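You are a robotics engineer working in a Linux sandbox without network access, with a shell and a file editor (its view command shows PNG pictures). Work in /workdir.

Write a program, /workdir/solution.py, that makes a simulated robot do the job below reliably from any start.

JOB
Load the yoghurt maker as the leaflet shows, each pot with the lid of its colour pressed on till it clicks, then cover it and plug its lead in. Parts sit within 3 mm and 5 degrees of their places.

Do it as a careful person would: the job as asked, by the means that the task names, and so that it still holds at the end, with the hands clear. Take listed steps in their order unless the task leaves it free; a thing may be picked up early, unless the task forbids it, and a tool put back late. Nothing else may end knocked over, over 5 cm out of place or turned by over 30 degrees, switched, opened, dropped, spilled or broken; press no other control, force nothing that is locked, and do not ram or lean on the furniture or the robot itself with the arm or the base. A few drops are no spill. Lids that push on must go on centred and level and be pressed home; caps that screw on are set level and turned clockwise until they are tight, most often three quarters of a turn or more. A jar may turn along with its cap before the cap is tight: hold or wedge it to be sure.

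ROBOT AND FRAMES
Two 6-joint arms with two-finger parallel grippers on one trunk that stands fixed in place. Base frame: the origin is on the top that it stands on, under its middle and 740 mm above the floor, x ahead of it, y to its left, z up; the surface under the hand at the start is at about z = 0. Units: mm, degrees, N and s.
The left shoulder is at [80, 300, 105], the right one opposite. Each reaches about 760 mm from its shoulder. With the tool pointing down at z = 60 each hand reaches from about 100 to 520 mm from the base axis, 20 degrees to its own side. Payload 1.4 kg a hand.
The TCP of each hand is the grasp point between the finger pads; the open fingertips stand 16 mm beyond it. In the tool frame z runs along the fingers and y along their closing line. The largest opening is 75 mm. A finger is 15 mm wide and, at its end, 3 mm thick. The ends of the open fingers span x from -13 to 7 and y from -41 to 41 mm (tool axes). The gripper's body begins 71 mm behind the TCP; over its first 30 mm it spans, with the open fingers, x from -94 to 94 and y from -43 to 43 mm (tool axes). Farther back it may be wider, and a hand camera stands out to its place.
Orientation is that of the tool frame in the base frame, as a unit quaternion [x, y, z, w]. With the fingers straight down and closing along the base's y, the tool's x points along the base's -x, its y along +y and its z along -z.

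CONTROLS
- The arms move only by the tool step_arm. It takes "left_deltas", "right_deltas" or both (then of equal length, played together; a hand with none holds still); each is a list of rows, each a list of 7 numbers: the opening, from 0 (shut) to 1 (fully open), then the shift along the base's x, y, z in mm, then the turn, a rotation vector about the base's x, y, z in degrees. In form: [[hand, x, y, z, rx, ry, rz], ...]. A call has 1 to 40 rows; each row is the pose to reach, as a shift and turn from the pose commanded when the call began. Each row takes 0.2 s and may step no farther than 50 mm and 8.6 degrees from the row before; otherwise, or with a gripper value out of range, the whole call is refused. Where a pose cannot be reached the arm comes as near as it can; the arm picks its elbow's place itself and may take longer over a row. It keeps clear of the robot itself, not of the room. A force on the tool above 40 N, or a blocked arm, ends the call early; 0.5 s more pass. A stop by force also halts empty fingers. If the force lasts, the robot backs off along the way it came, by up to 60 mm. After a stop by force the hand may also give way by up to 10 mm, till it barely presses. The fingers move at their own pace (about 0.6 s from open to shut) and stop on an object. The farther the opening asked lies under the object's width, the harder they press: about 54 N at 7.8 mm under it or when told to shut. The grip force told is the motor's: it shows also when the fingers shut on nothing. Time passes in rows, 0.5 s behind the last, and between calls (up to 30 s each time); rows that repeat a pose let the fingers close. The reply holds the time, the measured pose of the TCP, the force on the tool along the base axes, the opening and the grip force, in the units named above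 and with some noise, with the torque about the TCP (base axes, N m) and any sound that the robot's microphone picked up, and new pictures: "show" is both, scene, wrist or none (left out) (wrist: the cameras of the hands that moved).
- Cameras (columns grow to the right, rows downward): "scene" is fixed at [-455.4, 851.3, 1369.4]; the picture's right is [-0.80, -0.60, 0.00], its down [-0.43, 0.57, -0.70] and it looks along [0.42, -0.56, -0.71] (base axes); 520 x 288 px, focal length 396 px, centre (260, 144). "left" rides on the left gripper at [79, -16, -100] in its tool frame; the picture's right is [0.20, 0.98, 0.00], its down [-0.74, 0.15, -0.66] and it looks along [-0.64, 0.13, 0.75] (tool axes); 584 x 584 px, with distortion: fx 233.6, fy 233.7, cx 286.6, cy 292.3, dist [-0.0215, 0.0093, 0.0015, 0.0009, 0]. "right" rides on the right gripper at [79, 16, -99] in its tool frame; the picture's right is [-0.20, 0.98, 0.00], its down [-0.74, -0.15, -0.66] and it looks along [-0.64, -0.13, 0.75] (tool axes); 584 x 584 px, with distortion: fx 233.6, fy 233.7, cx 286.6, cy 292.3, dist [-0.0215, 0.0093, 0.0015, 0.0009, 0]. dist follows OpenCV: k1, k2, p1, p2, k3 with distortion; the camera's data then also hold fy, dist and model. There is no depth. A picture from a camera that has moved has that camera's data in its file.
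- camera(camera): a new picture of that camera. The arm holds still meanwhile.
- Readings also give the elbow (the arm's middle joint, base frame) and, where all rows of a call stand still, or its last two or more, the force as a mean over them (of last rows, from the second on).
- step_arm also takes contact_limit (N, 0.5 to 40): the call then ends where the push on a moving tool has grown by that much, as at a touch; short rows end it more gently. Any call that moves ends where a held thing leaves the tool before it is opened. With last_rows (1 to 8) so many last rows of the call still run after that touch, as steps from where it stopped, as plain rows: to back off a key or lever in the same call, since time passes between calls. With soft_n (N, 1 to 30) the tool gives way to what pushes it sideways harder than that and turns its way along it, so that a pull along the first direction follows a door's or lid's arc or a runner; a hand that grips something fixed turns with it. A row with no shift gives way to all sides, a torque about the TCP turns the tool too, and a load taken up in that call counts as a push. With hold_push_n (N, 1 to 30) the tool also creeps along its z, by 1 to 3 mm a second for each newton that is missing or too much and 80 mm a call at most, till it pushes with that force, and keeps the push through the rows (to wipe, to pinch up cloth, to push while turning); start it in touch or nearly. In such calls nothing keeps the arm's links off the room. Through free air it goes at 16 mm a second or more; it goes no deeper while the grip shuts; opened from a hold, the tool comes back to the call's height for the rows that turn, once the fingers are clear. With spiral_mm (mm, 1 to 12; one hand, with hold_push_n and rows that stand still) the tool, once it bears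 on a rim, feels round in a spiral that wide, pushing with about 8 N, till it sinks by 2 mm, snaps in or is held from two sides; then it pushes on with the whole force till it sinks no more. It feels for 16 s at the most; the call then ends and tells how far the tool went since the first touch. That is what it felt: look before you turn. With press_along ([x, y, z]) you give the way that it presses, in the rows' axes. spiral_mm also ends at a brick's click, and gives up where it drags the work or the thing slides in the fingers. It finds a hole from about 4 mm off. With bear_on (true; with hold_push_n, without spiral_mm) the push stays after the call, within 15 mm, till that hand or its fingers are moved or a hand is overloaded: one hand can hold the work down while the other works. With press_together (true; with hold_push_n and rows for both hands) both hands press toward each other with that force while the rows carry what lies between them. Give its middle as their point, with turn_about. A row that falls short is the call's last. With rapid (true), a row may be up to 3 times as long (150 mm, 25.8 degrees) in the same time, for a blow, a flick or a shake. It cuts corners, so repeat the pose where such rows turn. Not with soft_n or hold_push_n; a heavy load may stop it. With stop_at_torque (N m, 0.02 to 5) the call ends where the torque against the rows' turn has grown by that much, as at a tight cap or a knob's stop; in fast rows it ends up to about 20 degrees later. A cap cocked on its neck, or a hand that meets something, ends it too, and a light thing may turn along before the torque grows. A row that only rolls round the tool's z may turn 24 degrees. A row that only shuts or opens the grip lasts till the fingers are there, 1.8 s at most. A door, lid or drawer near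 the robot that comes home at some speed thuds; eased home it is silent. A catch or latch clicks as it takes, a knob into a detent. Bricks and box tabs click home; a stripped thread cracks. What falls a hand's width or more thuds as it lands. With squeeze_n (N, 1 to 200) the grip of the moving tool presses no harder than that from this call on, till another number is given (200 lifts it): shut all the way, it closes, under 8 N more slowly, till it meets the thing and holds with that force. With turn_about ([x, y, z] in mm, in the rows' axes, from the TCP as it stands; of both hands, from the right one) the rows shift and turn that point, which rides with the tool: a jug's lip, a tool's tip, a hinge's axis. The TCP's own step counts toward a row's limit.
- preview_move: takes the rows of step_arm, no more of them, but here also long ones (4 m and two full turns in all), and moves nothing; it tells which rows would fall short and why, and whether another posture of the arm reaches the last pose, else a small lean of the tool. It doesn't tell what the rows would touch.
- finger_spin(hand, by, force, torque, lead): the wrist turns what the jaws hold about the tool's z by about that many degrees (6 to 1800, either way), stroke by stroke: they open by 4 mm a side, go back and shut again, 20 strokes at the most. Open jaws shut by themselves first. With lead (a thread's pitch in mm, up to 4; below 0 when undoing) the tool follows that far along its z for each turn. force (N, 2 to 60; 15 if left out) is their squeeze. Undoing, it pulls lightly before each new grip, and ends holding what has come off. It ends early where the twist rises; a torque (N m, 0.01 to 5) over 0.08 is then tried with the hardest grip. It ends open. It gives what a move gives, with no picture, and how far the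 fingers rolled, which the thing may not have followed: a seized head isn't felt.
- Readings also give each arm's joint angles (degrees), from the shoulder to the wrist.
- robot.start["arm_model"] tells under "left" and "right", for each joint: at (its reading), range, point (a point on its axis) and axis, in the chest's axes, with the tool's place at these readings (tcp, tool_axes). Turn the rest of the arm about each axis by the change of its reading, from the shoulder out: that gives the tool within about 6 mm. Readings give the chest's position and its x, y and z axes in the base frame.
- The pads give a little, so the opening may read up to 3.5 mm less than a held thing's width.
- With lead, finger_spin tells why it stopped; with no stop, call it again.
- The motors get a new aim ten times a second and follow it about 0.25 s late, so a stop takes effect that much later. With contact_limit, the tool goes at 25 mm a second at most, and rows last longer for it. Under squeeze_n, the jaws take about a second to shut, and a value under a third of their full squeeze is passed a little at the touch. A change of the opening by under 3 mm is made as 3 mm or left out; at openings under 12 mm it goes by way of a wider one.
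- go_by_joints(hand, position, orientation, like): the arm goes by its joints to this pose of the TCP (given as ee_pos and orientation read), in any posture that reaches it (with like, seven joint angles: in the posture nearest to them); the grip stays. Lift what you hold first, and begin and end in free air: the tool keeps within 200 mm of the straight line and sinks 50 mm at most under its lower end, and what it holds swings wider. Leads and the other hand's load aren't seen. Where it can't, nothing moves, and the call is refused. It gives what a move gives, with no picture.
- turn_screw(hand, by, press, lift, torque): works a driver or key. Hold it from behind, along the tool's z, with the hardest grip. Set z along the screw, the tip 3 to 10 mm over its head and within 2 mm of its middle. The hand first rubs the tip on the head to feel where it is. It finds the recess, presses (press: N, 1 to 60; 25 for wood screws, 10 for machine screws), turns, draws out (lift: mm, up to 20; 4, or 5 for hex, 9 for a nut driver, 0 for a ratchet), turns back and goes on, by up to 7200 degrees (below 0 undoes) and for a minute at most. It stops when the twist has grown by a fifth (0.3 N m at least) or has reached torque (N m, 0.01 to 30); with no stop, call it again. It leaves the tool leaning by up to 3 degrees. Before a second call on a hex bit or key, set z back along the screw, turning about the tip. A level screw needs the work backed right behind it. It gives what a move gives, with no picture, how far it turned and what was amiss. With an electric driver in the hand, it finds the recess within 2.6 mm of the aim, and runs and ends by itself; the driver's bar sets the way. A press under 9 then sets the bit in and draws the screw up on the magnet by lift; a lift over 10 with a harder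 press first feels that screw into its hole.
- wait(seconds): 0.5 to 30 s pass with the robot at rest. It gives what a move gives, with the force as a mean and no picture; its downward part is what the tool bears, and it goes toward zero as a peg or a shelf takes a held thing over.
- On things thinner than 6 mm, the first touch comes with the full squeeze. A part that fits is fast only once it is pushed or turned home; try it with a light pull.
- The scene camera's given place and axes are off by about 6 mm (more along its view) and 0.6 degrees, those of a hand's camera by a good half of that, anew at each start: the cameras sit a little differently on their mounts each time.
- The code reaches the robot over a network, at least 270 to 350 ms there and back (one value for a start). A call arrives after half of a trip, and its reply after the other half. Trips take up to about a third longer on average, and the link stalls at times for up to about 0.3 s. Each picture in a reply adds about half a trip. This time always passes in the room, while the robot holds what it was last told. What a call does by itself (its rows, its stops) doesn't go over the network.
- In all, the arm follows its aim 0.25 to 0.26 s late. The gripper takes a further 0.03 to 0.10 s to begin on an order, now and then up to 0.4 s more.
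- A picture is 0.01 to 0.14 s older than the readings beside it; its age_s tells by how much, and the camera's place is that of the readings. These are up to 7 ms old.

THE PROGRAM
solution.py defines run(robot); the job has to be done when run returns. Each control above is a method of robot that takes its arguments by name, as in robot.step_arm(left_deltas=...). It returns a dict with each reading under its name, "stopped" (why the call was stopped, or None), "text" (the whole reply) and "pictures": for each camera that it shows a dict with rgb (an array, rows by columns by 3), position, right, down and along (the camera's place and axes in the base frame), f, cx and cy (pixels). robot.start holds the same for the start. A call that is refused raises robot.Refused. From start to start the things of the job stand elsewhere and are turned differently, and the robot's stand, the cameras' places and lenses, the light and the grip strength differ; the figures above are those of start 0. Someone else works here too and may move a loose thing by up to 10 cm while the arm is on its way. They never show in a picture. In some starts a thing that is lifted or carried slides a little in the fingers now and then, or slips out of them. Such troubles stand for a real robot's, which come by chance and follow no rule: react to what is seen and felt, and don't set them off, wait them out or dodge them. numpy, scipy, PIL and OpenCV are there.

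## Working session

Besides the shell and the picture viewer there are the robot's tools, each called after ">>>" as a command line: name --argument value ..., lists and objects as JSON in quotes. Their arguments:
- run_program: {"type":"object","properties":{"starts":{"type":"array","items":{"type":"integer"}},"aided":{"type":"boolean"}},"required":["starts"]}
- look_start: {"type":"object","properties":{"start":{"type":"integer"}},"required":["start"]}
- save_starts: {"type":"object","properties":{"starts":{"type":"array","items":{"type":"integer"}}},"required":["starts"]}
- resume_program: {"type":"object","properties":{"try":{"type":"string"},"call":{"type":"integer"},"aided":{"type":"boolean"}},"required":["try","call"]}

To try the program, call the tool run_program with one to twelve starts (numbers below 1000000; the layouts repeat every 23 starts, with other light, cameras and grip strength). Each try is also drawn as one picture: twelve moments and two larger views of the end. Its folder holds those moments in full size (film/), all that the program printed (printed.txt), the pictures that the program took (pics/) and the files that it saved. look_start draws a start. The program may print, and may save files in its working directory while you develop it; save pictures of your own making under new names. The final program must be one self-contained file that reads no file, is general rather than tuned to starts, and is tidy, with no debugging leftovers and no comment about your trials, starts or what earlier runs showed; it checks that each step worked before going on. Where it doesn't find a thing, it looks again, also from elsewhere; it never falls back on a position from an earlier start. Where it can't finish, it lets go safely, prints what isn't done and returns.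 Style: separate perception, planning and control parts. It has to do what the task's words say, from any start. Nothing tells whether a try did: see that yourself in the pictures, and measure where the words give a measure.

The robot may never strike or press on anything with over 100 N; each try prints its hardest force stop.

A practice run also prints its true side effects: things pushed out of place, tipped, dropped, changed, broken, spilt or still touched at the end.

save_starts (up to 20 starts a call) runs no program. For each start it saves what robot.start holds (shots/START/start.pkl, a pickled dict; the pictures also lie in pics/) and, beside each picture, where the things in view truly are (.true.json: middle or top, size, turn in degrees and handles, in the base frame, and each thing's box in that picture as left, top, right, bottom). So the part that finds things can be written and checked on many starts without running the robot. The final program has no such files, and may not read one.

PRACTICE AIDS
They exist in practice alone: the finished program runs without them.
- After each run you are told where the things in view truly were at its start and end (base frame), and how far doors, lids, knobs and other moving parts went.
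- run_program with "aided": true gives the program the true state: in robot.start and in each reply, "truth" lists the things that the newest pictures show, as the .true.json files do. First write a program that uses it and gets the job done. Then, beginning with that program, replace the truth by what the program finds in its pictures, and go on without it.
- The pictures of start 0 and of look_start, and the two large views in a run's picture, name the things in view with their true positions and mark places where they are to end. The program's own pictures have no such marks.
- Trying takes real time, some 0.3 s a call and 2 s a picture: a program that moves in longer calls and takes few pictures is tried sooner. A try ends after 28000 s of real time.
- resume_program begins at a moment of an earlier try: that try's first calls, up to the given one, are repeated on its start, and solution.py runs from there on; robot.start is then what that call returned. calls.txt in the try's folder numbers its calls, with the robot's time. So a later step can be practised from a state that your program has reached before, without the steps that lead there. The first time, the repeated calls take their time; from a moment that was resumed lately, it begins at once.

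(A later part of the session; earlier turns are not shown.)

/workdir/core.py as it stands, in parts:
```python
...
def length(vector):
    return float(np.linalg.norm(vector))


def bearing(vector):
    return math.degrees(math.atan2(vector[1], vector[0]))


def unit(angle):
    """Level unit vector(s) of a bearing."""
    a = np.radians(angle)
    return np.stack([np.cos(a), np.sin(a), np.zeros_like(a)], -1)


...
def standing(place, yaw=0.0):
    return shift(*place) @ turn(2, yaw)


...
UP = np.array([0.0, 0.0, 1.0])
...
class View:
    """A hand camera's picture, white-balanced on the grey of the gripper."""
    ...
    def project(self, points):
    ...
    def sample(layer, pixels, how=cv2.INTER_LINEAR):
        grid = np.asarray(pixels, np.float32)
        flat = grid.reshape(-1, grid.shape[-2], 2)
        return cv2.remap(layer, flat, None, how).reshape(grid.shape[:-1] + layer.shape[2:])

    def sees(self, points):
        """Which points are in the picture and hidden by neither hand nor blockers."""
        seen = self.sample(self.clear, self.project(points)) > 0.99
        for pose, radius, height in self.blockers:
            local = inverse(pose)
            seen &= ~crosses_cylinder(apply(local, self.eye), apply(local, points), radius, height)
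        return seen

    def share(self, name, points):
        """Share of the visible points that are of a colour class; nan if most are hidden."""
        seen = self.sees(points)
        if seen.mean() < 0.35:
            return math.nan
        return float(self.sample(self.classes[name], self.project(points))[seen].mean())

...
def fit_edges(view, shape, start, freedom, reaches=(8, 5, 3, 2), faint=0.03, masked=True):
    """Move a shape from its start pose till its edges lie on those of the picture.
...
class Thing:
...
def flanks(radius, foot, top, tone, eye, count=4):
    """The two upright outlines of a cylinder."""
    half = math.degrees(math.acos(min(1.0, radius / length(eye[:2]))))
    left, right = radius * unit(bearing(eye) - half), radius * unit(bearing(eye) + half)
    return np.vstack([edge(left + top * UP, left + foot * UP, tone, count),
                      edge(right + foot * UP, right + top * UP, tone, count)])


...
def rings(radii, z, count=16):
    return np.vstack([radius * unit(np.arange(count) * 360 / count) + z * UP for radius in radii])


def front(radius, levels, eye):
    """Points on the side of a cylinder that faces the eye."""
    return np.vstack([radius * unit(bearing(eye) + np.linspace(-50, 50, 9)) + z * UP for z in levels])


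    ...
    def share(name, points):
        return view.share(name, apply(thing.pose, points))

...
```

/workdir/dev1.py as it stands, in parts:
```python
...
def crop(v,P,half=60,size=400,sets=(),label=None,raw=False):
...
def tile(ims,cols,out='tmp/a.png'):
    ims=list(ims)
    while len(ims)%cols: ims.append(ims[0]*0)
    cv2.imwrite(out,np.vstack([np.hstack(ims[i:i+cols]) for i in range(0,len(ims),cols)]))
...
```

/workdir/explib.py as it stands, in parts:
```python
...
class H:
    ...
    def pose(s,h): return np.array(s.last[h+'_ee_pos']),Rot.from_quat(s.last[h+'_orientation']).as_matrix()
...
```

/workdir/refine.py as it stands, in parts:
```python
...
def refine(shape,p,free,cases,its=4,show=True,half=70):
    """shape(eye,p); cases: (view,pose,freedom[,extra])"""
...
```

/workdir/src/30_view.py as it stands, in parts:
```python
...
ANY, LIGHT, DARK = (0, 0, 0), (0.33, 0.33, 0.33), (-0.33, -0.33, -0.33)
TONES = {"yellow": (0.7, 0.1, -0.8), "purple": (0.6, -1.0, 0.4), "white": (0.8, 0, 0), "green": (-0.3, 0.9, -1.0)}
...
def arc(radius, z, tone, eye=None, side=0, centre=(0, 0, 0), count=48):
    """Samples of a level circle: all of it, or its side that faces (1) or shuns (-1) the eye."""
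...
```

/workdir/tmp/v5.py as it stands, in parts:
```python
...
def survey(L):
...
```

```bash
cd /workdir && cat src/50_calibrate.py src/55_scene.py src/70_control.py; cat exp/common.py; cat build.py
```

```text
# =============================================================================
# Perception: where the arms truly are
# =============================================================================

class Calibration:
    """An arm's camera mount, the offsets of its six joints and the shift and tilt of its foot."""
    EXPECTED = np.array([0.7, 0.8, 0.8, 2.5, 2.0, 2.5, 7.0, 4.0, 3.0, 0.4, 0.8])

    def __init__(self, linkage):
        self.linkage, self.mount = linkage, None
        self.adopt(np.zeros(len(self.EXPECTED)))

    def adopt(self, offsets):
        self.offsets = offsets.copy()
        base = shift(*self.linkage.base)
        self.foot = base @ twist(np.r_[offsets[6:], 0]) @ inverse(base)
        self.unfoot = inverse(self.foot)

    def tool(self, joints):
        """The true tool pose at these joint readings."""
        return self.foot @ self.linkage.forward(joints + self.offsets[:6])

    def joints(self, tool):
        """The joint readings at which the tool truly has this pose; None if too far."""
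        joints = self.linkage.joints(self.unfoot @ tool)
        return None if joints is None else joints - self.offsets[:6]


def calibrate(shots, groups):
    """Set the joint offsets so that all sightings of each thing agree.

    shots maps each view to its arm's calibration and the joints as they were read.
    """
    arms = list(dict.fromkeys(arm for arm, _ in shots.values()))
    views = list(shots)
    every = [(index, one) for index, members in enumerate(groups) for one in members]
    if not every:
        return
    thing = np.array([index for index, _ in every])
    shot = np.array([views.index(one.view) for _, one in every])
    local = np.array([one.local for _, one in every])
    height = np.array([MIDDLE[one.kind] for _, one in every])
    distance = np.linalg.norm(local, axis=1)[:, None]
    doubt = np.array([[{"maker": 0.01, "lid": 0.02}.get(one.kind, 0.05)] for _, one in every])
    across, along = 1 + 0.006 * distance, 1 + doubt * distance * (1 + distance / 400)
    split = len(Calibration.EXPECTED) * len(arms)

    def set_offsets(x):
        for arm, offsets in zip(arms, x[:split].reshape(len(arms), -1)):
            arm.adopt(offsets)
        for view, (arm, joints) in shots.items():
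            view.tool = arm.tool(joints)

    def misses(x):
        set_offsets(x)
        cameras = np.array([view.camera for view in views])[shot]
        ray = np.einsum("nij,nj->ni", cameras[:, :3, :3], local / distance)
        miss = cameras[:, :3, 3] + ray * distance - np.c_[x[split:].reshape(-1, 2)[thing], height]
        deep = ray * (miss * ray).sum(1)[:, None]
        scaled = (miss - deep) / across + deep / along
        softened = scaled / (1 + (scaled ** 2).sum(1)[:, None] / 9) ** 0.35
        return np.r_[softened.ravel(), x[:split] / np.tile(Calibration.EXPECTED, len(arms))]

    start = np.concatenate([arm.offsets for arm in arms] + [members[0].place[:2] for members in groups])
    set_offsets(least_squares(misses, start, max_nfev=25, x_scale="jac").x)


def calibrate_by_survey(shots):
    """Calibrate the arms on the things that a round of pictures shows. Returns the maker's pose, or None."""
    views = list(shots)

    def repeated(sightings, gate):
        return [members for members in group(sightings, gate) if len(members) > 1]

    coloured = [one for view in views for one in find_things(view, 3) if one.colour in ("yellow", "purple")]
    calibrate(shots, repeated(coloured, lambda one: 20 + 6 * one.error))
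    calibrate(shots, repeated(coloured, lambda one: 20 + 3 * one.error))
    maker = find_maker(views)
    if maker is None:
        return None
    wells = [members for members in maker_sightings(views, maker) if members]
    for view in views:
        view.blockers = [(maker, RADIUS["maker"], HEIGHT["maker"])]
    sightings = [one for view in views for one in find_things(view, 1)]
    for view in views:
        view.blockers = []
    calibrate(shots, wells + repeated(sightings, lambda one: 15 + 2 * one.error))
    return find_maker(views)


# =============================================================================
# Perception: the map of the table
# =============================================================================

class Scene:
    """What the pictures so far tell: the maker, what is in it, the loose things and the bare table."""

    def __init__(self):
        self.maker = None
        self.fitted = []    # things in or on the maker, posed in its frame
        self.loose = []
        self.bare = np.zeros(GRID.shape[:2], bool)

    def on_maker(self, part):
        return replace(part, pose=self.maker.pose @ part.pose)

    def things(self):
        """Everything known, posed in the base frame."""
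        return self.loose + [self.maker] + [self.on_maker(part) for part in self.fitted] if self.maker else self.loose

    def solids(self, without=()):
        return [solid for thing in self.things() if thing not in without for solid in thing.solids]

    def of_kind(self, kind, colour):
        """The loose things of this sort that are worth going to."""
        things = [thing for thing in self.loose if (thing.kind, thing.colour) == (kind, colour)]
        most = max((thing.support for thing in things), default=0)
        return [thing for thing in things if thing.support > min(0.5 * most, 0.7)]

    def take_in(self, view, held=None):
        """Bring the map up to date with a picture."""
        view.blockers = [thing.blocker for thing in self.things() + [held] if thing and thing not in self.loose]
        self.loose = [thing for thing in self.loose if not self._is_gone(view, thing)]
        for one in find_things(view, 0.7):
            self._add(one)
        view.blockers = []
        table, seen = overhead(view, "table", 0)
        near = np.linalg.norm(GRID - view.eye, axis=2) < 2.3 * view.eye[2]
        self.bare |= ndimage.binary_erosion((table > 0.7) & (seen > 0.9) & near, iterations=2)

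    @staticmethod
    def _is_gone(view, thing):
        size = 6 if thing.kind in ("cover", "plug") else 16
        if length(view.eye - thing.place) > 25 * size or thing.error > size:
            return False
        return view.share("table", apply(thing.pose, rings((size, 1.5 * size), MIDDLE[thing.kind]))) > 0.9

    def _add(self, one):
        if length((one.place - self.maker.place)[:2]) < RADIUS["maker"] + 15:
            return
        pose, support = standing(one.place, one.yaw), one.share / one.error ** 0.5
        for thing in sorted(self.loose, key=lambda thing: length(thing.place - one.place)):
            apart = length((thing.place - one.place)[:2])
            if (thing.kind, thing.colour) == (one.kind, one.colour) and apart < min(70, 15 + 2 * (thing.error + one.error)):
                thing.support += support
                if one.error < max(thing.error, 3.5):
                    thing.pose, thing.error = pose, one.error
                return
        self.loose.append(Thing(one.kind, one.colour, pose, one.error, support))

    def confirm(self, view, thing, doubt):
        """Measure a loose thing in a close picture. False if it is not where it was."""
        view.blockers = [other.blocker for other in self.things() if other is not thing and other.error < 8]
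        fit = fit_standing(view, thing, doubt, 5.0)
        view.blockers = []
        if fit:
            thing.pose, thing.error, thing.support = fit[0].pose, 1.5, thing.support + 1
        return bool(fit)

    def forget(self, thing):
        self.loose = [other for other in self.loose if other is not thing]

    def track_maker(self, view, held=None, doubt=5.0):
        """Measure the maker, with what stands in it, in a close picture. False if it does not show there."""
        parts = [Thing("maker", "white", np.eye(4))] + [part for part in self.fitted if part.kind != "cover"]
        view.blockers = [held.blocker] if held else []
        fits = [fit_maker(view, self.maker.pose, size, lambda eye: stack_edges(parts, eye)) for size in (doubt / 2, doubt)]
        view.blockers = []
        fit = max(fits, key=lambda fit: fit.count)
        if fit.share < 0.45 or fit.count < 35:
            return False
        self.maker.pose = standing(apply(fit.pose, DECK * UP) - DECK * UP, bearing(fit.pose[:, 0]))
        return True

    def free_spots(self, thing):
        """Places on the bare table with room for the thing and for fingers round it."""
        bare = self.bare if thing.kind != "cover" else ndimage.binary_closing(self.bare, iterations=5)
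        room = ndimage.distance_transform_edt(bare, CELL)
        for x, y, radius, _ in self.solids([thing]):
            room = np.minimum(room, np.hypot(GRID[..., 0] - x, GRID[..., 1] - y) - radius - 25)
        return GRID[::3, ::3][room[::3, ::3] > RADIUS[thing.kind] - 4]


# =============================================================================
# Control: moving soft arms precisely
# =============================================================================

def read_pose(reply, name):
    pose = shift(*reply[name + "_ee_pos"])
    pose[:3, :3] = Rotation.from_quat(reply[name + "_orientation"]).as_matrix()
    return pose


def stated_mount(reply, name):
    picture = reply["pictures"][name]
    camera = shift(*picture["position"])
    camera[:3, :3] = Rotation.from_matrix(np.transpose([picture[axis] for axis in ("right", "down", "along")])).as_matrix()
    return inverse(read_pose(reply, name)) @ camera


class Arm:
    """One arm. It is told true poses, and corrects what its soft joints leave over."""
    ROW_SHIFT, ROW_TURN, CALL_ROWS = 46.0, 8.0, 40

    def __init__(self, robot, name):
        self.robot, self.name = robot, name
        self.linkage = Linkage(name)
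        self.calibration = Calibration(self.linkage)
        self.calibration.mount = stated_mount(robot.start, name)
        self.grip = 1.0
        self.note(robot.start)
        self.aim = self.read

    def note(self, reply):
        self.reply, self.read = reply, read_pose(reply, self.name)
        self.joints = self.linkage.joints(self.read)
        if self.joints is None:
            self.joints = np.delete(reply[self.name + "_joint angles"], 2)
        self.opening = reply[self.name + "_grip_width"]
        self.force = np.array(reply[self.name + "_ft_force"])

    @property
    def tool(self):
        return self.calibration.tool(self.joints)

    def view(self):
        """What the hand camera shows; the last call's picture if it has one."""
        if self.name not in self.reply.get("pictures", {}):
            self.send([self.aim], look=True)
        return View(self.reply["pictures"][self.name], self.calibration.mount, self.tool, self.opening)

    def as_read(self, pose):
        joints = self.calibration.joints(pose)
        if joints is None:
            raise Trouble(f"the {self.name} arm cannot reach that far")
        return self.linkage.forward(joints)

    def send(self, aims, look=False, **options):
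        """Play aims as rows. Returns why the robot stopped early, or None."""
        poses = [self.aim]
        for aim in aims:
            poses += line(poses[-1], aim, self.ROW_SHIFT, self.ROW_TURN)
        for first in range(0, len(poses) - 1, self.CALL_ROWS):
            part = poses[first + 1:first + 1 + self.CALL_ROWS]
            rows = [[self.grip, *map(float, difference(poses[first], pose))] for pose in part]
            show = {"show": "wrist"} if look and part[-1] is poses[-1] else {}
            self.note(self.robot.step_arm(**{self.name + "_deltas": rows}, **show, **options))
            self.aim = part[-1]
            if self.reply["stopped"] or "out of reach" in self.reply["text"]:
                self.aim = self.read
                return self.reply["stopped"] or "out of reach"
        return None

    def follow(self, path, **options):
        """Move through true poses, leaving the joints' lag as it comes."""
        aims = [self.as_read(pose) for pose in path]
        return self.send(aims + aims[-1:], **options)

    def nudge(self, pose, step=12.0, **options):
        """Move straight to a true pose nearby, keeping up the lead that the aim has now."""
        change = difference(self.read, self.as_read(pose))
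        if length(change[3:]) < 0.9:
            change[3:] = 0
        aim = moved(self.aim, change)
        return self.send(line(self.aim, aim, step) + [aim], **options)

    def settle(self, pose, within=0.7, tries=5):
        """Nudge the tool until the readings put it straight over or under the pose."""
        for _ in range(tries):
            miss = difference(self.tool, pose)
            if length(miss[:2]) < within and abs(miss[2]) < 2 and length(miss[3:]) < 1.3:
                break
            if self.nudge(pose):
                raise Trouble(f"the {self.name} hand met something")

    def set_opening(self, opening, **options):
        self.grip = float(np.clip(opening / FULL_OPENING, 0, 1))
        self.send([self.aim] * 4, **options)

import pickle
np.set_printoptions(precision=1,suppress=True,linewidth=200)
class Rec:
    """wraps the robot, logs replies"""
    def __init__(s,r): s.r=r; s.start=r.start; s.Refused=r.Refused; s.log=[r.start]; s.truth={}; s.see(r.start)
    def see(s,o):
        s.now=o.get('truth') or getattr(s,'now',[])
    def __getattr__(s,n):
        def f(**k):
            o=getattr(s.r,n)(**k); o['call']=(n,k); s.log.append(o); s.see(o); return o
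        return f
    def save(s,extra=None): pickle.dump((s.log,extra),open('log.pkl','wb'))
def jmove(a,pose,look=False):
    q0=a.joints+0; q1=a.calibration.joints(pose); n=int(abs(q1-q0).max()/5)+1
    return a.follow([a.calibration.tool(q0+(q1-q0)*i/n) for i in range(1,n+1)],look=look)
def cyl(a,az,r,z,t):
    az=-az*a.linkage.side; return hand_pose(a.linkage.base+r*unit(az)+z*UP,az,t)
def polar(a):
    d=a.tool[:3,3]-a.linkage.base; return -a.linkage.side*bearing(d),length(d[:2])
def notes(a): return [l for l in a.reply['text'].split('\n') if not l.startswith(('left','right','time_s','chest'))]
def survey(arms):
    shots={}
    for a in arms:
        jmove(a,cyl(a,*polar(a),200,18)); S=[]
        for p in ((40,200,250,20),(-5,200,250,20),(-50,200,250,20),(-60,170,170,3),(0,190,170,3),(60,190,170,3)):
            jmove(a,cyl(a,*p),True); S.append((a.view(),a.joints))
        a.calibration.mount=measure_mount([v for v,q in S])
        for v,q in S: shots[View(v.picture,a.calibration.mount,v.tool,v.opening)]=(a.calibration,q)
    V=list(shots)
    S=[s for v in V for s in find_pots_and_lids(v,3) if s.colour!='white']
    for g in (6,3): calibrate(shots,[m for m in group(S,lambda s:20+g*s.error) if len(m)>1])
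    M=find_maker(V); W=[w for w in maker_sightings(V,M) if w]
    for v in V: v.blockers=[(M,115,52)]
    S=[s for v in V for s in find_pots_and_lids(v,1)]
    calibrate(shots,W+[m for m in group(S,lambda s:15+2*s.error) if len(m)>1])
    for v in V: v.blockers=[]
    return V,find_maker(V),group(S,lambda s:10+2*s.error)
def tru(r,name,near):
    c=[t for t in r.now if name in t['name']]
    if not c: return None
    t=min(c,key=lambda t:length(np.array(t['centre'][:2])-near[:2])); return t['centre'],t['tilt'],t['yaw']
def radial(a,P,z,t,d=0): return hand_pose(np.r_[P[:2],z],bearing(P-a.linkage.base)+d,t)
def st(a,tag=''): print(tag,a.tool[:3,3],'F',a.force,'w',a.opening,a.reply[a.name+'_grasp_force'],a.reply['stopped'],notes(a))
def over(a,pose,look=True):
    T=a.tool
    if T[2,3]<140: a.follow(line(T,raised(T,140-T[2,3])))
    jmove(a,raised(pose,max(0,140-pose[2,3]))); a.follow(line(a.tool,pose),look=look)
def descend(a,pose,hs=(12,5,0)):
    for h in hs: a.nudge(raised(pose,h))
    a.settle(pose)
def grab(r,a,kind,col,P,z,t=15,d=0,**k):
    th=Thing(kind,col,standing(P)); over(a,radial(a,P,z+65,t,d))
    f=fit_edges(a.view(),th.edges,th.pose,[8,8,3,0,0,0],(14,8,5,3,2)); P=f.pose[:3,3]; print('fit',P,round(f.share,2))
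    descend(a,radial(a,P,z+P[2],t,d),(20,0)); a.set_opening(0,look=True,**k); st(a,'grip')
    held=inverse(a.tool)@f.pose; held[1,3]=0
    a.follow(line(a.tool,raised(a.tool,60)),look=True)
    return th,held
def upright(a,held,P,head):
    """tool pose that puts the held thing upright at P with the tool heading"""
    T=inverse(held); return standing(P,head-bearing(np.cross(T[:3,1],UP)))@T
def resume(robot,f):
    r=Rec(robot); ex=pickle.load(open(f,'rb')); arms=[]
    for i,n in enumerate(('left','right')):
        a=Arm.__new__(Arm); a.robot,a.name=r,n; a.linkage=Linkage(n); a.calibration=Calibration(a.linkage)
        a.calibration.adopt(ex['off'][i]); a.calibration.mount=ex['mount'][i]; a.note(robot.start); a.aim=a.read; a.grip=a.opening/75 if robot.start[n+'_grasp_force']<5 else 0.; a.grip=min(a.grip,1.); arms.append(a)
    near=lambda kind,P:min([g for g in ex['G'] if g[0]==kind],key=lambda g:length(g[2][:2]-P))
    return r,arms[0],arms[1],ex,ex['M'],near
KJ=np.array([170,200,200,16,14,8.7])
def jac(k,q):
    T=k.forward(q); return np.stack([difference(T,k.forward(q+e*.01))[:3]/.01 for e in np.eye(6)],1)*180/np.pi/1000
def seeplug(a,P):
    f=fit_edges(a.view(),plug_edges,P,[8,8,1.5,0,0,8],(20,14,10,6,4,3,2)); print('plug',f.pose[:3,3],round(bearing(f.pose[:,0]),1),round(f.share,2)); return f.pose
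def truplug(r):
    t=tru(r,'plug',np.zeros(2)); return t
import sys,glob
parts=sorted(glob.glob('/workdir/src/*.py'))
txt=''.join(open(p).read() for p in parts).rstrip()+'\n'
open('/workdir/core.py','w').write(txt)
if len(sys.argv)>1:
    for f in sys.argv[1:]:
        if f!='final': txt+='\n\n'+open(f).read()
    open('/workdir/solution.py','w').write(txt)
```

```bash
cd /workdir; cat tmp/v5.py; cat dev1.py; cat tmp/lay.py; cat mont.py; ls runs
```

```text
from dev1 import *
nm=dict(yellow='quince',purple='damson',white='plain')
def tname(t): return f'{nm[t.colour]} yoghurt pot' if t.kind=='pot' else f'{t.colour} pot lid' if t.kind=='lid' else 'clear cover' if t.kind=='cover' else 'lead plug'
def survey(L):
    shots={}; cals={}
    for h in ('left','right'):
        O=[o for o in L if h in o['pictures']]; c=cals[h]=Calibration(Linkage(h)); c.mount=measure_mount([rawview(o,h) for o in O[1:]])
        for o in O:
            q=c.linkage.joints(readpose(o,h)); shots[View(o['pictures'][h],c.mount,c.tool(q),o[h+'_grip_width'])]=(c,q)
    M=calibrate_by_survey(shots); S=Scene(); S.maker=Thing('maker','white',M)
    for v in shots: S.take_in(v)
    return S,shots,cals
def report(S,T):
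    out=[]
    for s in S.loose:
        e=min([s.place[:2]-t[1][:2] for t in T if t[0]==tname(s)]+[s.place[:2]],key=length); out.append(f'{s.colour[0]}{s.kind[:2]}{s.support:.1f}:{e[0]:.0f},{e[1]:.0f}'+(f'/{bearing(s.pose[:,0]):.0f}' if s.kind=='plug' else ''))
    print(len(out),' '.join(sorted(out)))
if __name__=='__main__':
  ims=[]
  for f in sorted(glob.glob('runs/007*'))[:4]+['runs/019_start21','runs/011_start1']:
    L=pickle.load(open(f+'/log.pkl','rb')); L=L[0][:15] if isinstance(L,tuple) else L; t0=time.time()
    T={(t['name'],tuple(t['centre']),t.get('yaw')) for o in L for t in o.get('truth',[])}
    S,shots,cals=survey(L); print(f,S.maker.place,round(time.time()-t0,1)); report(S,T)
    im=np.dstack([S.bare*200]*3).astype(np.uint8)
    for x,y,r,z in S.solids(): cv2.circle(im,(int((y+900)/5),int((x+120)/5)),int(r/5),(0,0,255),1)
    ims.append(cv2.resize(im[::-1,::-1],None,fx=1.3,fy=1.3))
  tile(ims,3)
import os,pickle,glob,json,time,sys
os.system('python3 /workdir/build.py')
from core import *
np.set_printoptions(precision=2,suppress=True,linewidth=200)
def readpose(o,h):
    T=shift(*o[h+'_ee_pos']); T[:3,:3]=Rotation.from_quat(o[h+'_orientation']).as_matrix(); return T
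def campose(p):
    T=shift(*p['position']); T[:3,:3]=Rotation.from_matrix(np.array([p['right'],p['down'],p['along']]).T).as_matrix(); return T
def rawview(o,h):
    T=readpose(o,h); p=o['pictures'][h]; return View(p,inverse(T)@campose(p),T,o[h+'_grip_width'])
def bgr(v): return np.clip(v.image,0,255).astype(np.uint8)[...,::-1].copy()
def dots(im,px,col,s=1,o=(0,0),r=1):
    for p in (np.asarray(px)-o+.5)*s-.5:
        if abs(p).max()<3000: cv2.circle(im,(int(p[0]*16),int(p[1]*16)),int(r*14),col,-1,cv2.LINE_AA,4)
def crop(v,P,half=60,size=400,sets=(),label=None,raw=False):
    c=np.round(v.project(np.array(P))).astype(int); o=c-half
    src=v.picture['rgb'][...,::-1] if raw else bgr(v)
    im=np.pad(src,((600,600),(600,600),(0,0)))[o[1]+600:o[1]+600+2*half,o[0]+600:o[0]+600+2*half]
    im=cv2.resize(im,(size,size),interpolation=cv2.INTER_CUBIC)
    for pts,col in sets: dots(im,v.project(pts),col,size/2/half,o)
    im=im[::-1,::-1].copy()
    if label: cv2.putText(im,str(label),(3,14),0,.5,(0,0,255),1)
    return im
def outline(v,shape,pose):
    r=shape(apply(inverse(pose),v.eye)); P=apply(pose,r[:,:3]); return P[v.sees(P)] if len(P) else P
def tile(ims,cols,out='tmp/a.png'):
    ims=list(ims)
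    while len(ims)%cols: ims.append(ims[0]*0)
    cv2.imwrite(out,np.vstack([np.hstack(ims[i:i+cols]) for i in range(0,len(ims),cols)]))
def views_of(run,cal='runs/011_start1/cal.pkl',h='right'):
    ex=pickle.load(open(cal,'rb')); L=pickle.load(open(f'runs/{run}/log.pkl','rb'))[0]; i=int(h=='right')
    c=Calibration(Linkage(h)); c.adopt(ex['off'][i]); out=[]
    for n,o in enumerate(L):
        if h in o.get('pictures',{}) and h+'_ee_pos' in o:
            v=View(o['pictures'][h],ex['mount'][i],c.tool(c.linkage.joints(readpose(o,h))),o[h+'_grip_width']); v.n=n; v.o=o; out.append(v)
    return out,ex['M']
def rectify(v,pose,u,w,res=.1):
    """picture warped on the plane pose @ (u,w,0)"""
    U,W=np.meshgrid(np.arange(*u,res),np.arange(w[1],w[0],-res)); px=v.project(apply(pose,np.dstack([U,W,0*U])))
    im=np.clip(v.sample(v.image,px,cv2.INTER_CUBIC),0,255); im=((im/255)**.7*255).astype(np.uint8)[...,::-1].copy()
    for x in range(int(np.ceil(u[0]/5)*5),int(u[1]),5):
        X=int((x-u[0])/res); im[::6,X]=(0,0,255); cv2.putText(im,str(x),(X,10),0,.35,(0,255,255))
    for y in range(int(np.ceil(w[0]/5)*5)+5,int(w[1]),5):
        Y=int((w[1]-y)/res); im[Y,::6]=(0,0,255); cv2.putText(im,str(y),(0,Y),0,.35,(0,255,255))
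    return im
from dev1 import *
def layout(s):
    T={}
    for k in (s,s+23):
        for f in glob.glob(f'shots/{k}/pics/*.true.json'):
            d=json.load(open(f))
            for t in (d if isinstance(d,list) else d.get('things',d)): T[(t['name'],tuple(np.round(np.array(t['centre'][:2])/30)))]=t
        if len(T)>=18: break
    return list(T.values())
if __name__=='__main__':
  for s in range(23):
    T=layout(s); g=lambda n:[t for t in T if n in t['name']]
    m=g('maker')[0]; c=apply(standing(m['centre'],m['yaw']+180),[-9.5,-4.2,0]); 
    print(s,'maker',np.round(c[:2]),'sock',wrap(m['yaw']+180),'cover',g('cover')[0]['centre'][:2],'plug',[(t['centre'][:2],t['yaw']) for t in g('plug')][:1],'lead',[t.get('corners',[0,0])[:2] for t in g('black lead')][:1])
import sys,cv2,numpy as np
def mont(files,out,cols=3,scale=1,rot=True):
    ims=[]
    for f in files:
        im=cv2.imread(f)
        if rot and im.shape[0]==im.shape[1]: im=im[::-1,::-1].copy()
        im=cv2.resize(im,None,fx=scale,fy=scale,interpolation=cv2.INTER_CUBIC if scale>1 else cv2.INTER_AREA)
        cv2.putText(im,f.split('/')[-1],(5,20),0,0.6,(0,0,255),2); ims.append(im)
    H=max(i.shape[0] for i in ims); W=max(i.shape[1] for i in ims)
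    ims=[np.pad(i,((0,H-i.shape[0]),(0,W-i.shape[1]),(0,0))) for i in ims]
    while len(ims)%cols: ims.append(ims[0]*0)
    cv2.imwrite(out,np.vstack([np.hstack(ims[i:i+cols]) for i in range(0,len(ims),cols)]))
if __name__=='__main__': mont(sys.argv[3:],'tmp/a.png',int(sys.argv[1]),float(sys.argv[2]))
002_start1
004_start1
005_start1
006_start1
007_start0
007_start12
007_start21
007_start6
008_start1
009_start1
010_start1
011_start1
012_start1
013_start1
014_start1
015_start1
016_start1
017_start1
018_start1
019_start21
020_start21
021_start21
```

View /workdir/start0/pics/000_scene.png

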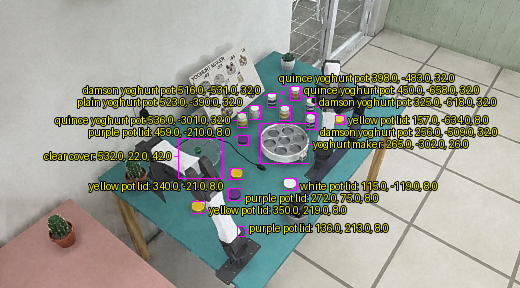

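```bash
cd /workdir && cat > tmp/w0.py <<'E'
from dev1 import *
sys.path.insert(0,'tmp'); from v5 import survey
out={}
for f in sorted(glob.glob('runs/007*'))[:4]+['runs/019_start21','runs/011_start1']:
    L=pickle.load(open(f+'/log.pkl','rb')); L=L[0][:15] if isinstance(L,tuple) else L
    T={(t['name'],tuple(t['centre']),t.get('yaw')) for o in L for t in o.get('truth',[])}
    S,shots,cals=survey(L); out[f]=(S.maker.pose,[(v.picture,v.mount,v.tool,v.opening) for v in shots],T)
pickle.dump(out,open('tmp/surv.pkl','wb'))
E
./py tmp/w0.py; cat > tmp/w1.py <<'E'
from dev1 import *
D=pickle.load(open('tmp/surv.pkl','rb')); ims=[]
for f,(M,V,T) in D.items():
    P=np.array([t[1] for t in T if 'plain' in t[0]][0]); V=[View(*v) for v in V]
    V=sorted([v for v in V if v.sees(P+rings((20,),20)).mean()>.8],key=lambda v:length(v.eye-P))[:4]
    th=Thing('pot','white',standing(P*[1,1,0]))
    row=[crop(v,P,int(55*233/length(v.eye-P)),220,label=f'{f[-7:]} {length(v.eye-P):.0f}') for v in V]
    ims+=row+[row[0]*0]*(4-len(row))
tile(ims,8)
E
./py tmp/w1.py
```

```text
(no output)
```

View /workdir/tmp/a.png

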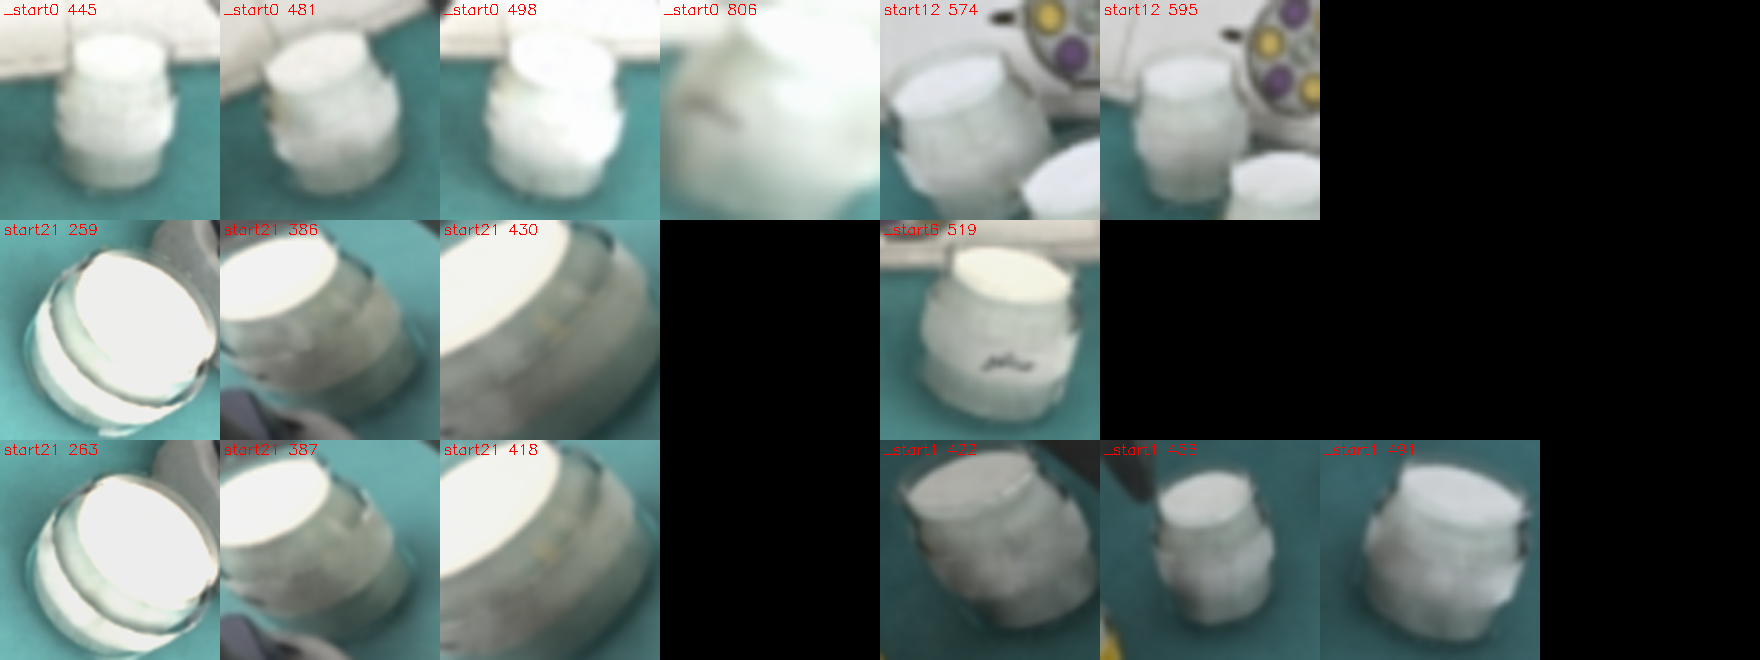

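```bash
cd /workdir && cat > tmp/w2.py <<'E'
from dev1 import *
D=pickle.load(open('tmp/surv.pkl','rb')); ims=[]
for f,(M,V,T) in D.items():
    P=np.array([t[1] for t in T if 'cover' in t[0]][0]); V=[View(*v) for v in V]
    V0=sorted([v for v in V if v.sees(P+rings((20,),30)).mean()>.8],key=lambda v:length(v.eye-P))[:3]
    row=[crop(v,P,int(140*233/length(v.eye-P)),300,label=f'{f[-7:]} {length(v.eye-P):.0f} t{v.share("table",P*[1,1,0]+rings((45,70,95),55)):.2f}') for v in V0]
    ims+=row+[row[0]*0]*(3-len(row))
tile(ims,6)
E
./py tmp/w2.py
```

```text
(no output)
```

View /workdir/tmp/a.png

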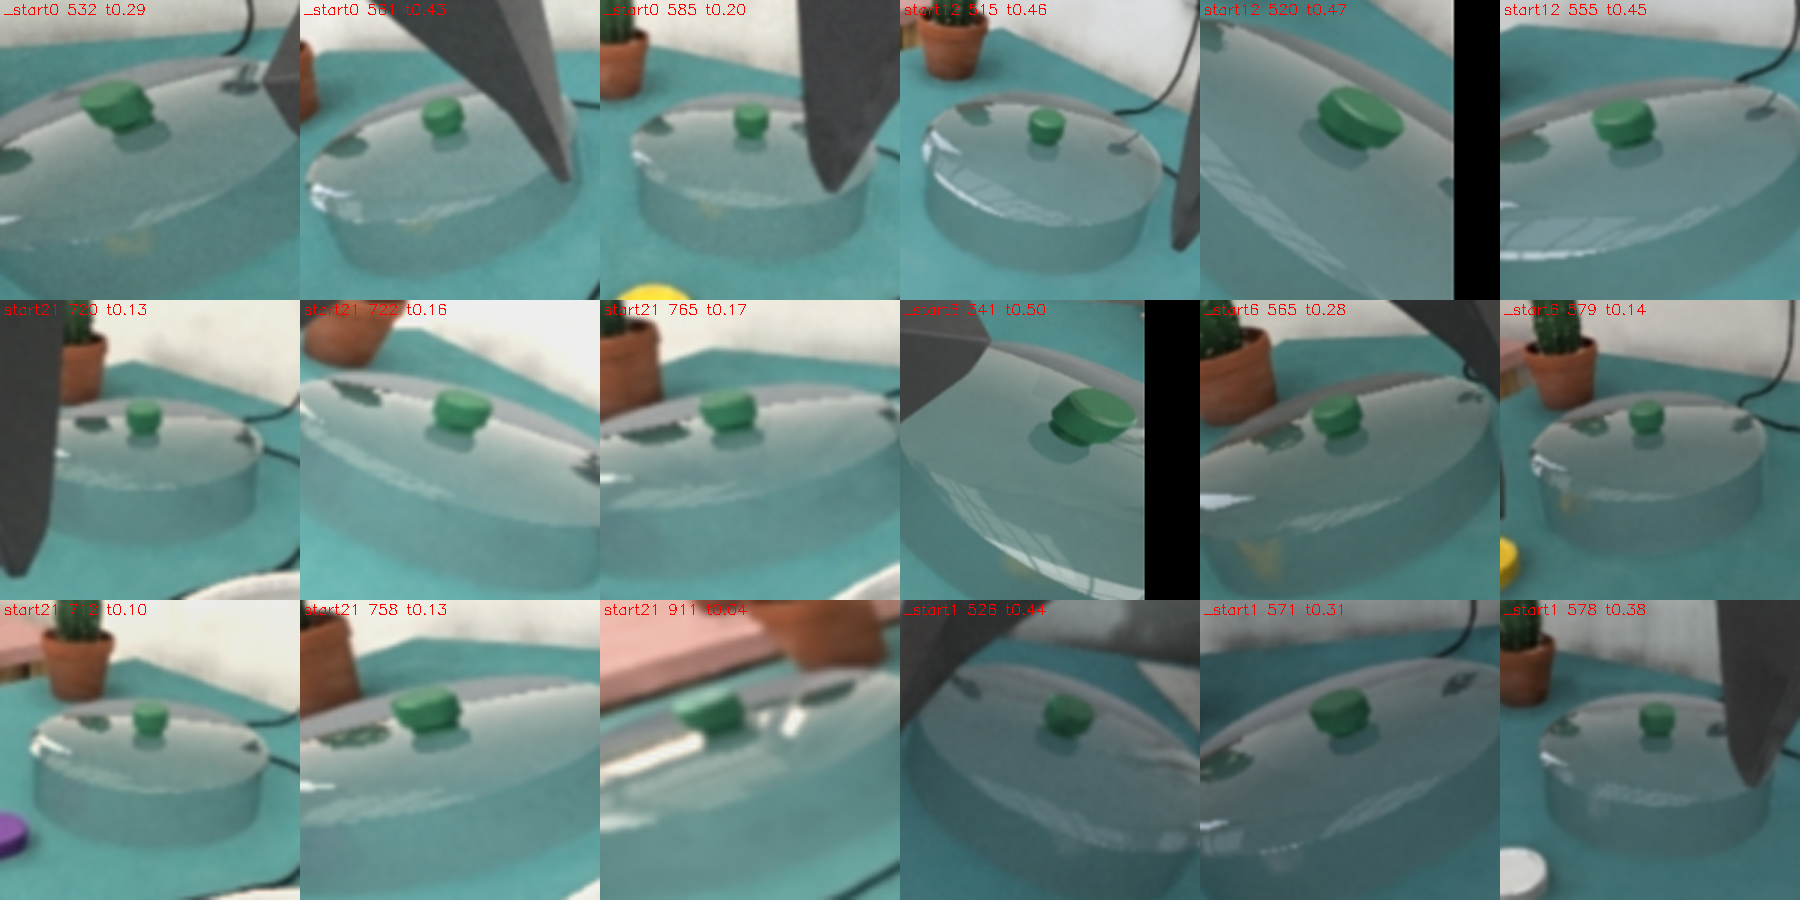

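```bash
cd /workdir && cat > tmp/w3.py <<'E'
from dev1 import *
D=pickle.load(open('tmp/surv.pkl','rb')); ims=[]
for f,(M,V,T) in D.items():
    P=np.array([t[1] for t in T if 'cover' in t[0]][0])*[1,1,0]; V=[View(*v) for v in V]
    for v in sorted([v for v in V if v.sees(P+rings((20,),70)).mean()>.8],key=lambda v:length(v.eye-P))[:2]:
        fit=fit_edges(v,knob_edges,standing(P),[8,8,4,0,0,0]); Q=fit.pose[:3,3]
        a=bearing(v.eye-Q)+np.linspace(-50,50,21)
        i=Q+107*unit(a)+10*UP; o=Q+122*unit(a); k=v.sees(i)&v.sees(o)
        d=(v.sample(v.image,v.project(i))-v.sample(v.image,v.project(o)))[k]/v.level
        print(f[-7:],Q-P,round(fit.share,2),np.median(d,0),v.share('table',Q+front(107,(8,20,32),v.eye-Q)),v.share('table',Q+front(60,(0,),v.eye-Q)))
E
./py tmp/w3.py; cat refine.py
```

```text
_start0 [-0.84 -2.44  0.87] 0.98 [ 0.01 -0.11 -0.11] 1.0 1.0
_start0 [ 1.09 -1.89  0.17] 1.0 [-0.01 -0.13 -0.13] 1.0 1.0
start12 [-9.83 -0.26 -3.67] 1.0 [-0.05 -0.14 -0.15] 1.0 0.9848090410232544
start12 [-13.84  -0.37  -2.66] 1.0 [-0.01 -0.12 -0.13] 1.0 1.0
start21 [-1.38  3.15 -0.26] 0.7 [-0.01 -0.11 -0.1 ] 1.0 1.0
start21 [-0.46  1.25 -2.07] 1.0 [-0.01 -0.11 -0.1 ] 1.0 1.0
_start6 [-2.51  2.57  1.38] 1.0 [-0.06 -0.18 -0.17] 1.0 0.7777777910232544
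_start6 [-0.14 -2.11 -1.35] 0.95 [-0.05 -0.17 -0.17] 0.9490740895271301 1.0
start21 [-1.27  0.32 -2.3 ] 0.95 [-0.02 -0.12 -0.11] 1.0 1.0
start21 [-3.41  1.09  0.15] 0.8 [-0.01 -0.12 -0.12] 1.0 1.0
_start1 [ 1.95 -4.13 -0.98] 1.0 [-0.01 -0.12 -0.13] 1.0 1.0
_start1 [ 0.83 -6.87  0.21] 1.0 [ 0.   -0.1  -0.11] 1.0 1.0
from dev1 import *
def refine(shape,p,free,cases,its=4,show=True,half=70):
    """shape(eye,p); cases: (view,pose,freedom[,extra])"""
    p=np.array(p,float); cases=[list(c) for c in cases]
    for it in range(its):
        A=np.eye(len(free))*1e-2; b=np.zeros(len(free)); S=[]
        for c in cases:
            v,P0,fr=c[:3]; sh=lambda e,p=p:shape(e,p,*c[3:])
            f=fit_edges(v,sh,P0,fr,(14,10,6,4,3,2,2)); S.append(f); P=f.pose; eye=apply(inverse(P),v.eye); rows=sh(eye)
            if f.count<10: continue
            ok=v.sees(apply(P,rows[:,:3])); px=v.project(apply(P,rows[:,:3])); al=v.project(apply(P,rows[:,:3]+.1*rows[:,3:6]))-px
            n=al[:,::-1]*[-1,1]/np.linalg.norm(al,axis=1)[:,None]; off,con=v.find_edges(px,n,rows[:,6:],4 if it<2 else 2)
            J=np.stack([((v.project(apply(P@twist(e),rows[:,:3]))-px)*n).sum(1)/.01 for e in np.eye(6)*.01],1); K=[]
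            for i in free:
                q=p.copy(); q[i]+=1e-3; r2=shape(eye,q,*c[3:])
                K.append(((v.project(apply(P,r2[:,:3]))-px)*n).sum(1)/1e-3 if len(r2)==len(rows) else 0*off)
            K=np.array(K).T; w=ok*(con>.03)/(1+(off/(2 if it<2 else .7))**2)
            H=np.linalg.inv(J.T@(J*w[:,None])+np.diag(np.maximum(fr,1e-3)**-2.)); B=K.T@(J*w[:,None])
            A+=K.T@(K*w[:,None])-B@H@B.T; b+=K.T@(w*off)-B@H@(J.T@(w*off)-untwist(inverse(P0)@P)*np.maximum(fr,1e-3)**-2.)
        p[free]+=np.linalg.solve(A,b); print(p,'share',np.mean([f.share for f in S]).round(3))
    print('sd',np.sqrt(np.diag(np.linalg.inv(A)))*.5)
    ims=[]
    for c,f in list(zip(cases,S))[:12]:
        print(getattr(c[0],'n',''),untwist(inverse(c[1])@f.pose),round(f.share,2),f.count); o=outline(c[0],lambda e:shape(e,p,*c[3:]),f.pose)
        if len(o):
            px=c[0].project(o); ims.append(crop(c[0],o.mean(0),int(np.ptp(px,axis=0).max()*.65)+5,330,[(o,(0,0,255))]))
    if show: tile(ims,4)
    return p
```

```bash
cd /workdir && cat > tmp/w4.py <<'E'
from refine import *
D=pickle.load(open('tmp/surv.pkl','rb')); cases=[]
for f,(M,V,T) in D.items():
    P=np.array([t[1] for t in T if 'plain' in t[0]][0]); V=[View(*v) for v in V]
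    V=sorted([v for v in V if v.sees(P+rings((20,),20)).mean()>.8 and length(v.eye-P)<600],key=lambda v:length(v.eye-P))[:3]
    cases+=[(v,standing(P*[1,1,0]),[6,6,2,0,0,0]) for v in V]
W=TONES['white']
def sh(eye,p):
    return np.vstack([arc(21.5,58,W,eye,-1),arc(21.5,58,LIGHT,eye,1,count=24),flanks(27.3,23.8,44.1,W,eye),arc(p[0],p[1],W,eye,1),flanks(p[2],7,21,W,eye,3)])
refine(sh,[24.5,4,25],[0,1,2],cases)
E
./py tmp/w4.py
```

```text
[23.18  2.42 25.16] share 0.817
[22.88  2.06 25.24] share 0.841
[23.05  2.39 25.16] share 0.844
[23.1   2.47 25.09] share 0.846
sd [0.11 0.18 0.11]
 [ 0.11 -3.31 -0.85 -0.    0.    0.  ] 0.97 70
 [-0.23 -2.19 -0.81  0.    0.    0.  ] 0.93 68
 [-1.37 -2.84  0.04  0.   -0.   -0.  ] 0.8 57
 [-14.87  -0.99  -3.48  -0.     0.     0.  ] 0.85 61
 [-12.43  -0.68  -3.27  -0.    -0.     0.  ] 0.86 64
 [-2.69  4.    1.78  0.    0.   -0.  ] 0.68 48
 [-3.23  3.12  2.16  0.    0.   -0.  ] 0.76 56
 [-3.37  3.48  2.2   0.    0.   -0.  ] 0.84 62
 [-0.46 -3.64 -0.7  -0.    0.    0.  ] 0.94 68
 [-3.96  5.16  0.75 -0.    0.   -0.  ] 0.7 50
 [-5.56  3.37  2.93  0.    0.   -0.  ] 0.8 59
 [-4.4   3.42  3.31 -0.    0.   -0.  ] 0.9 64
```

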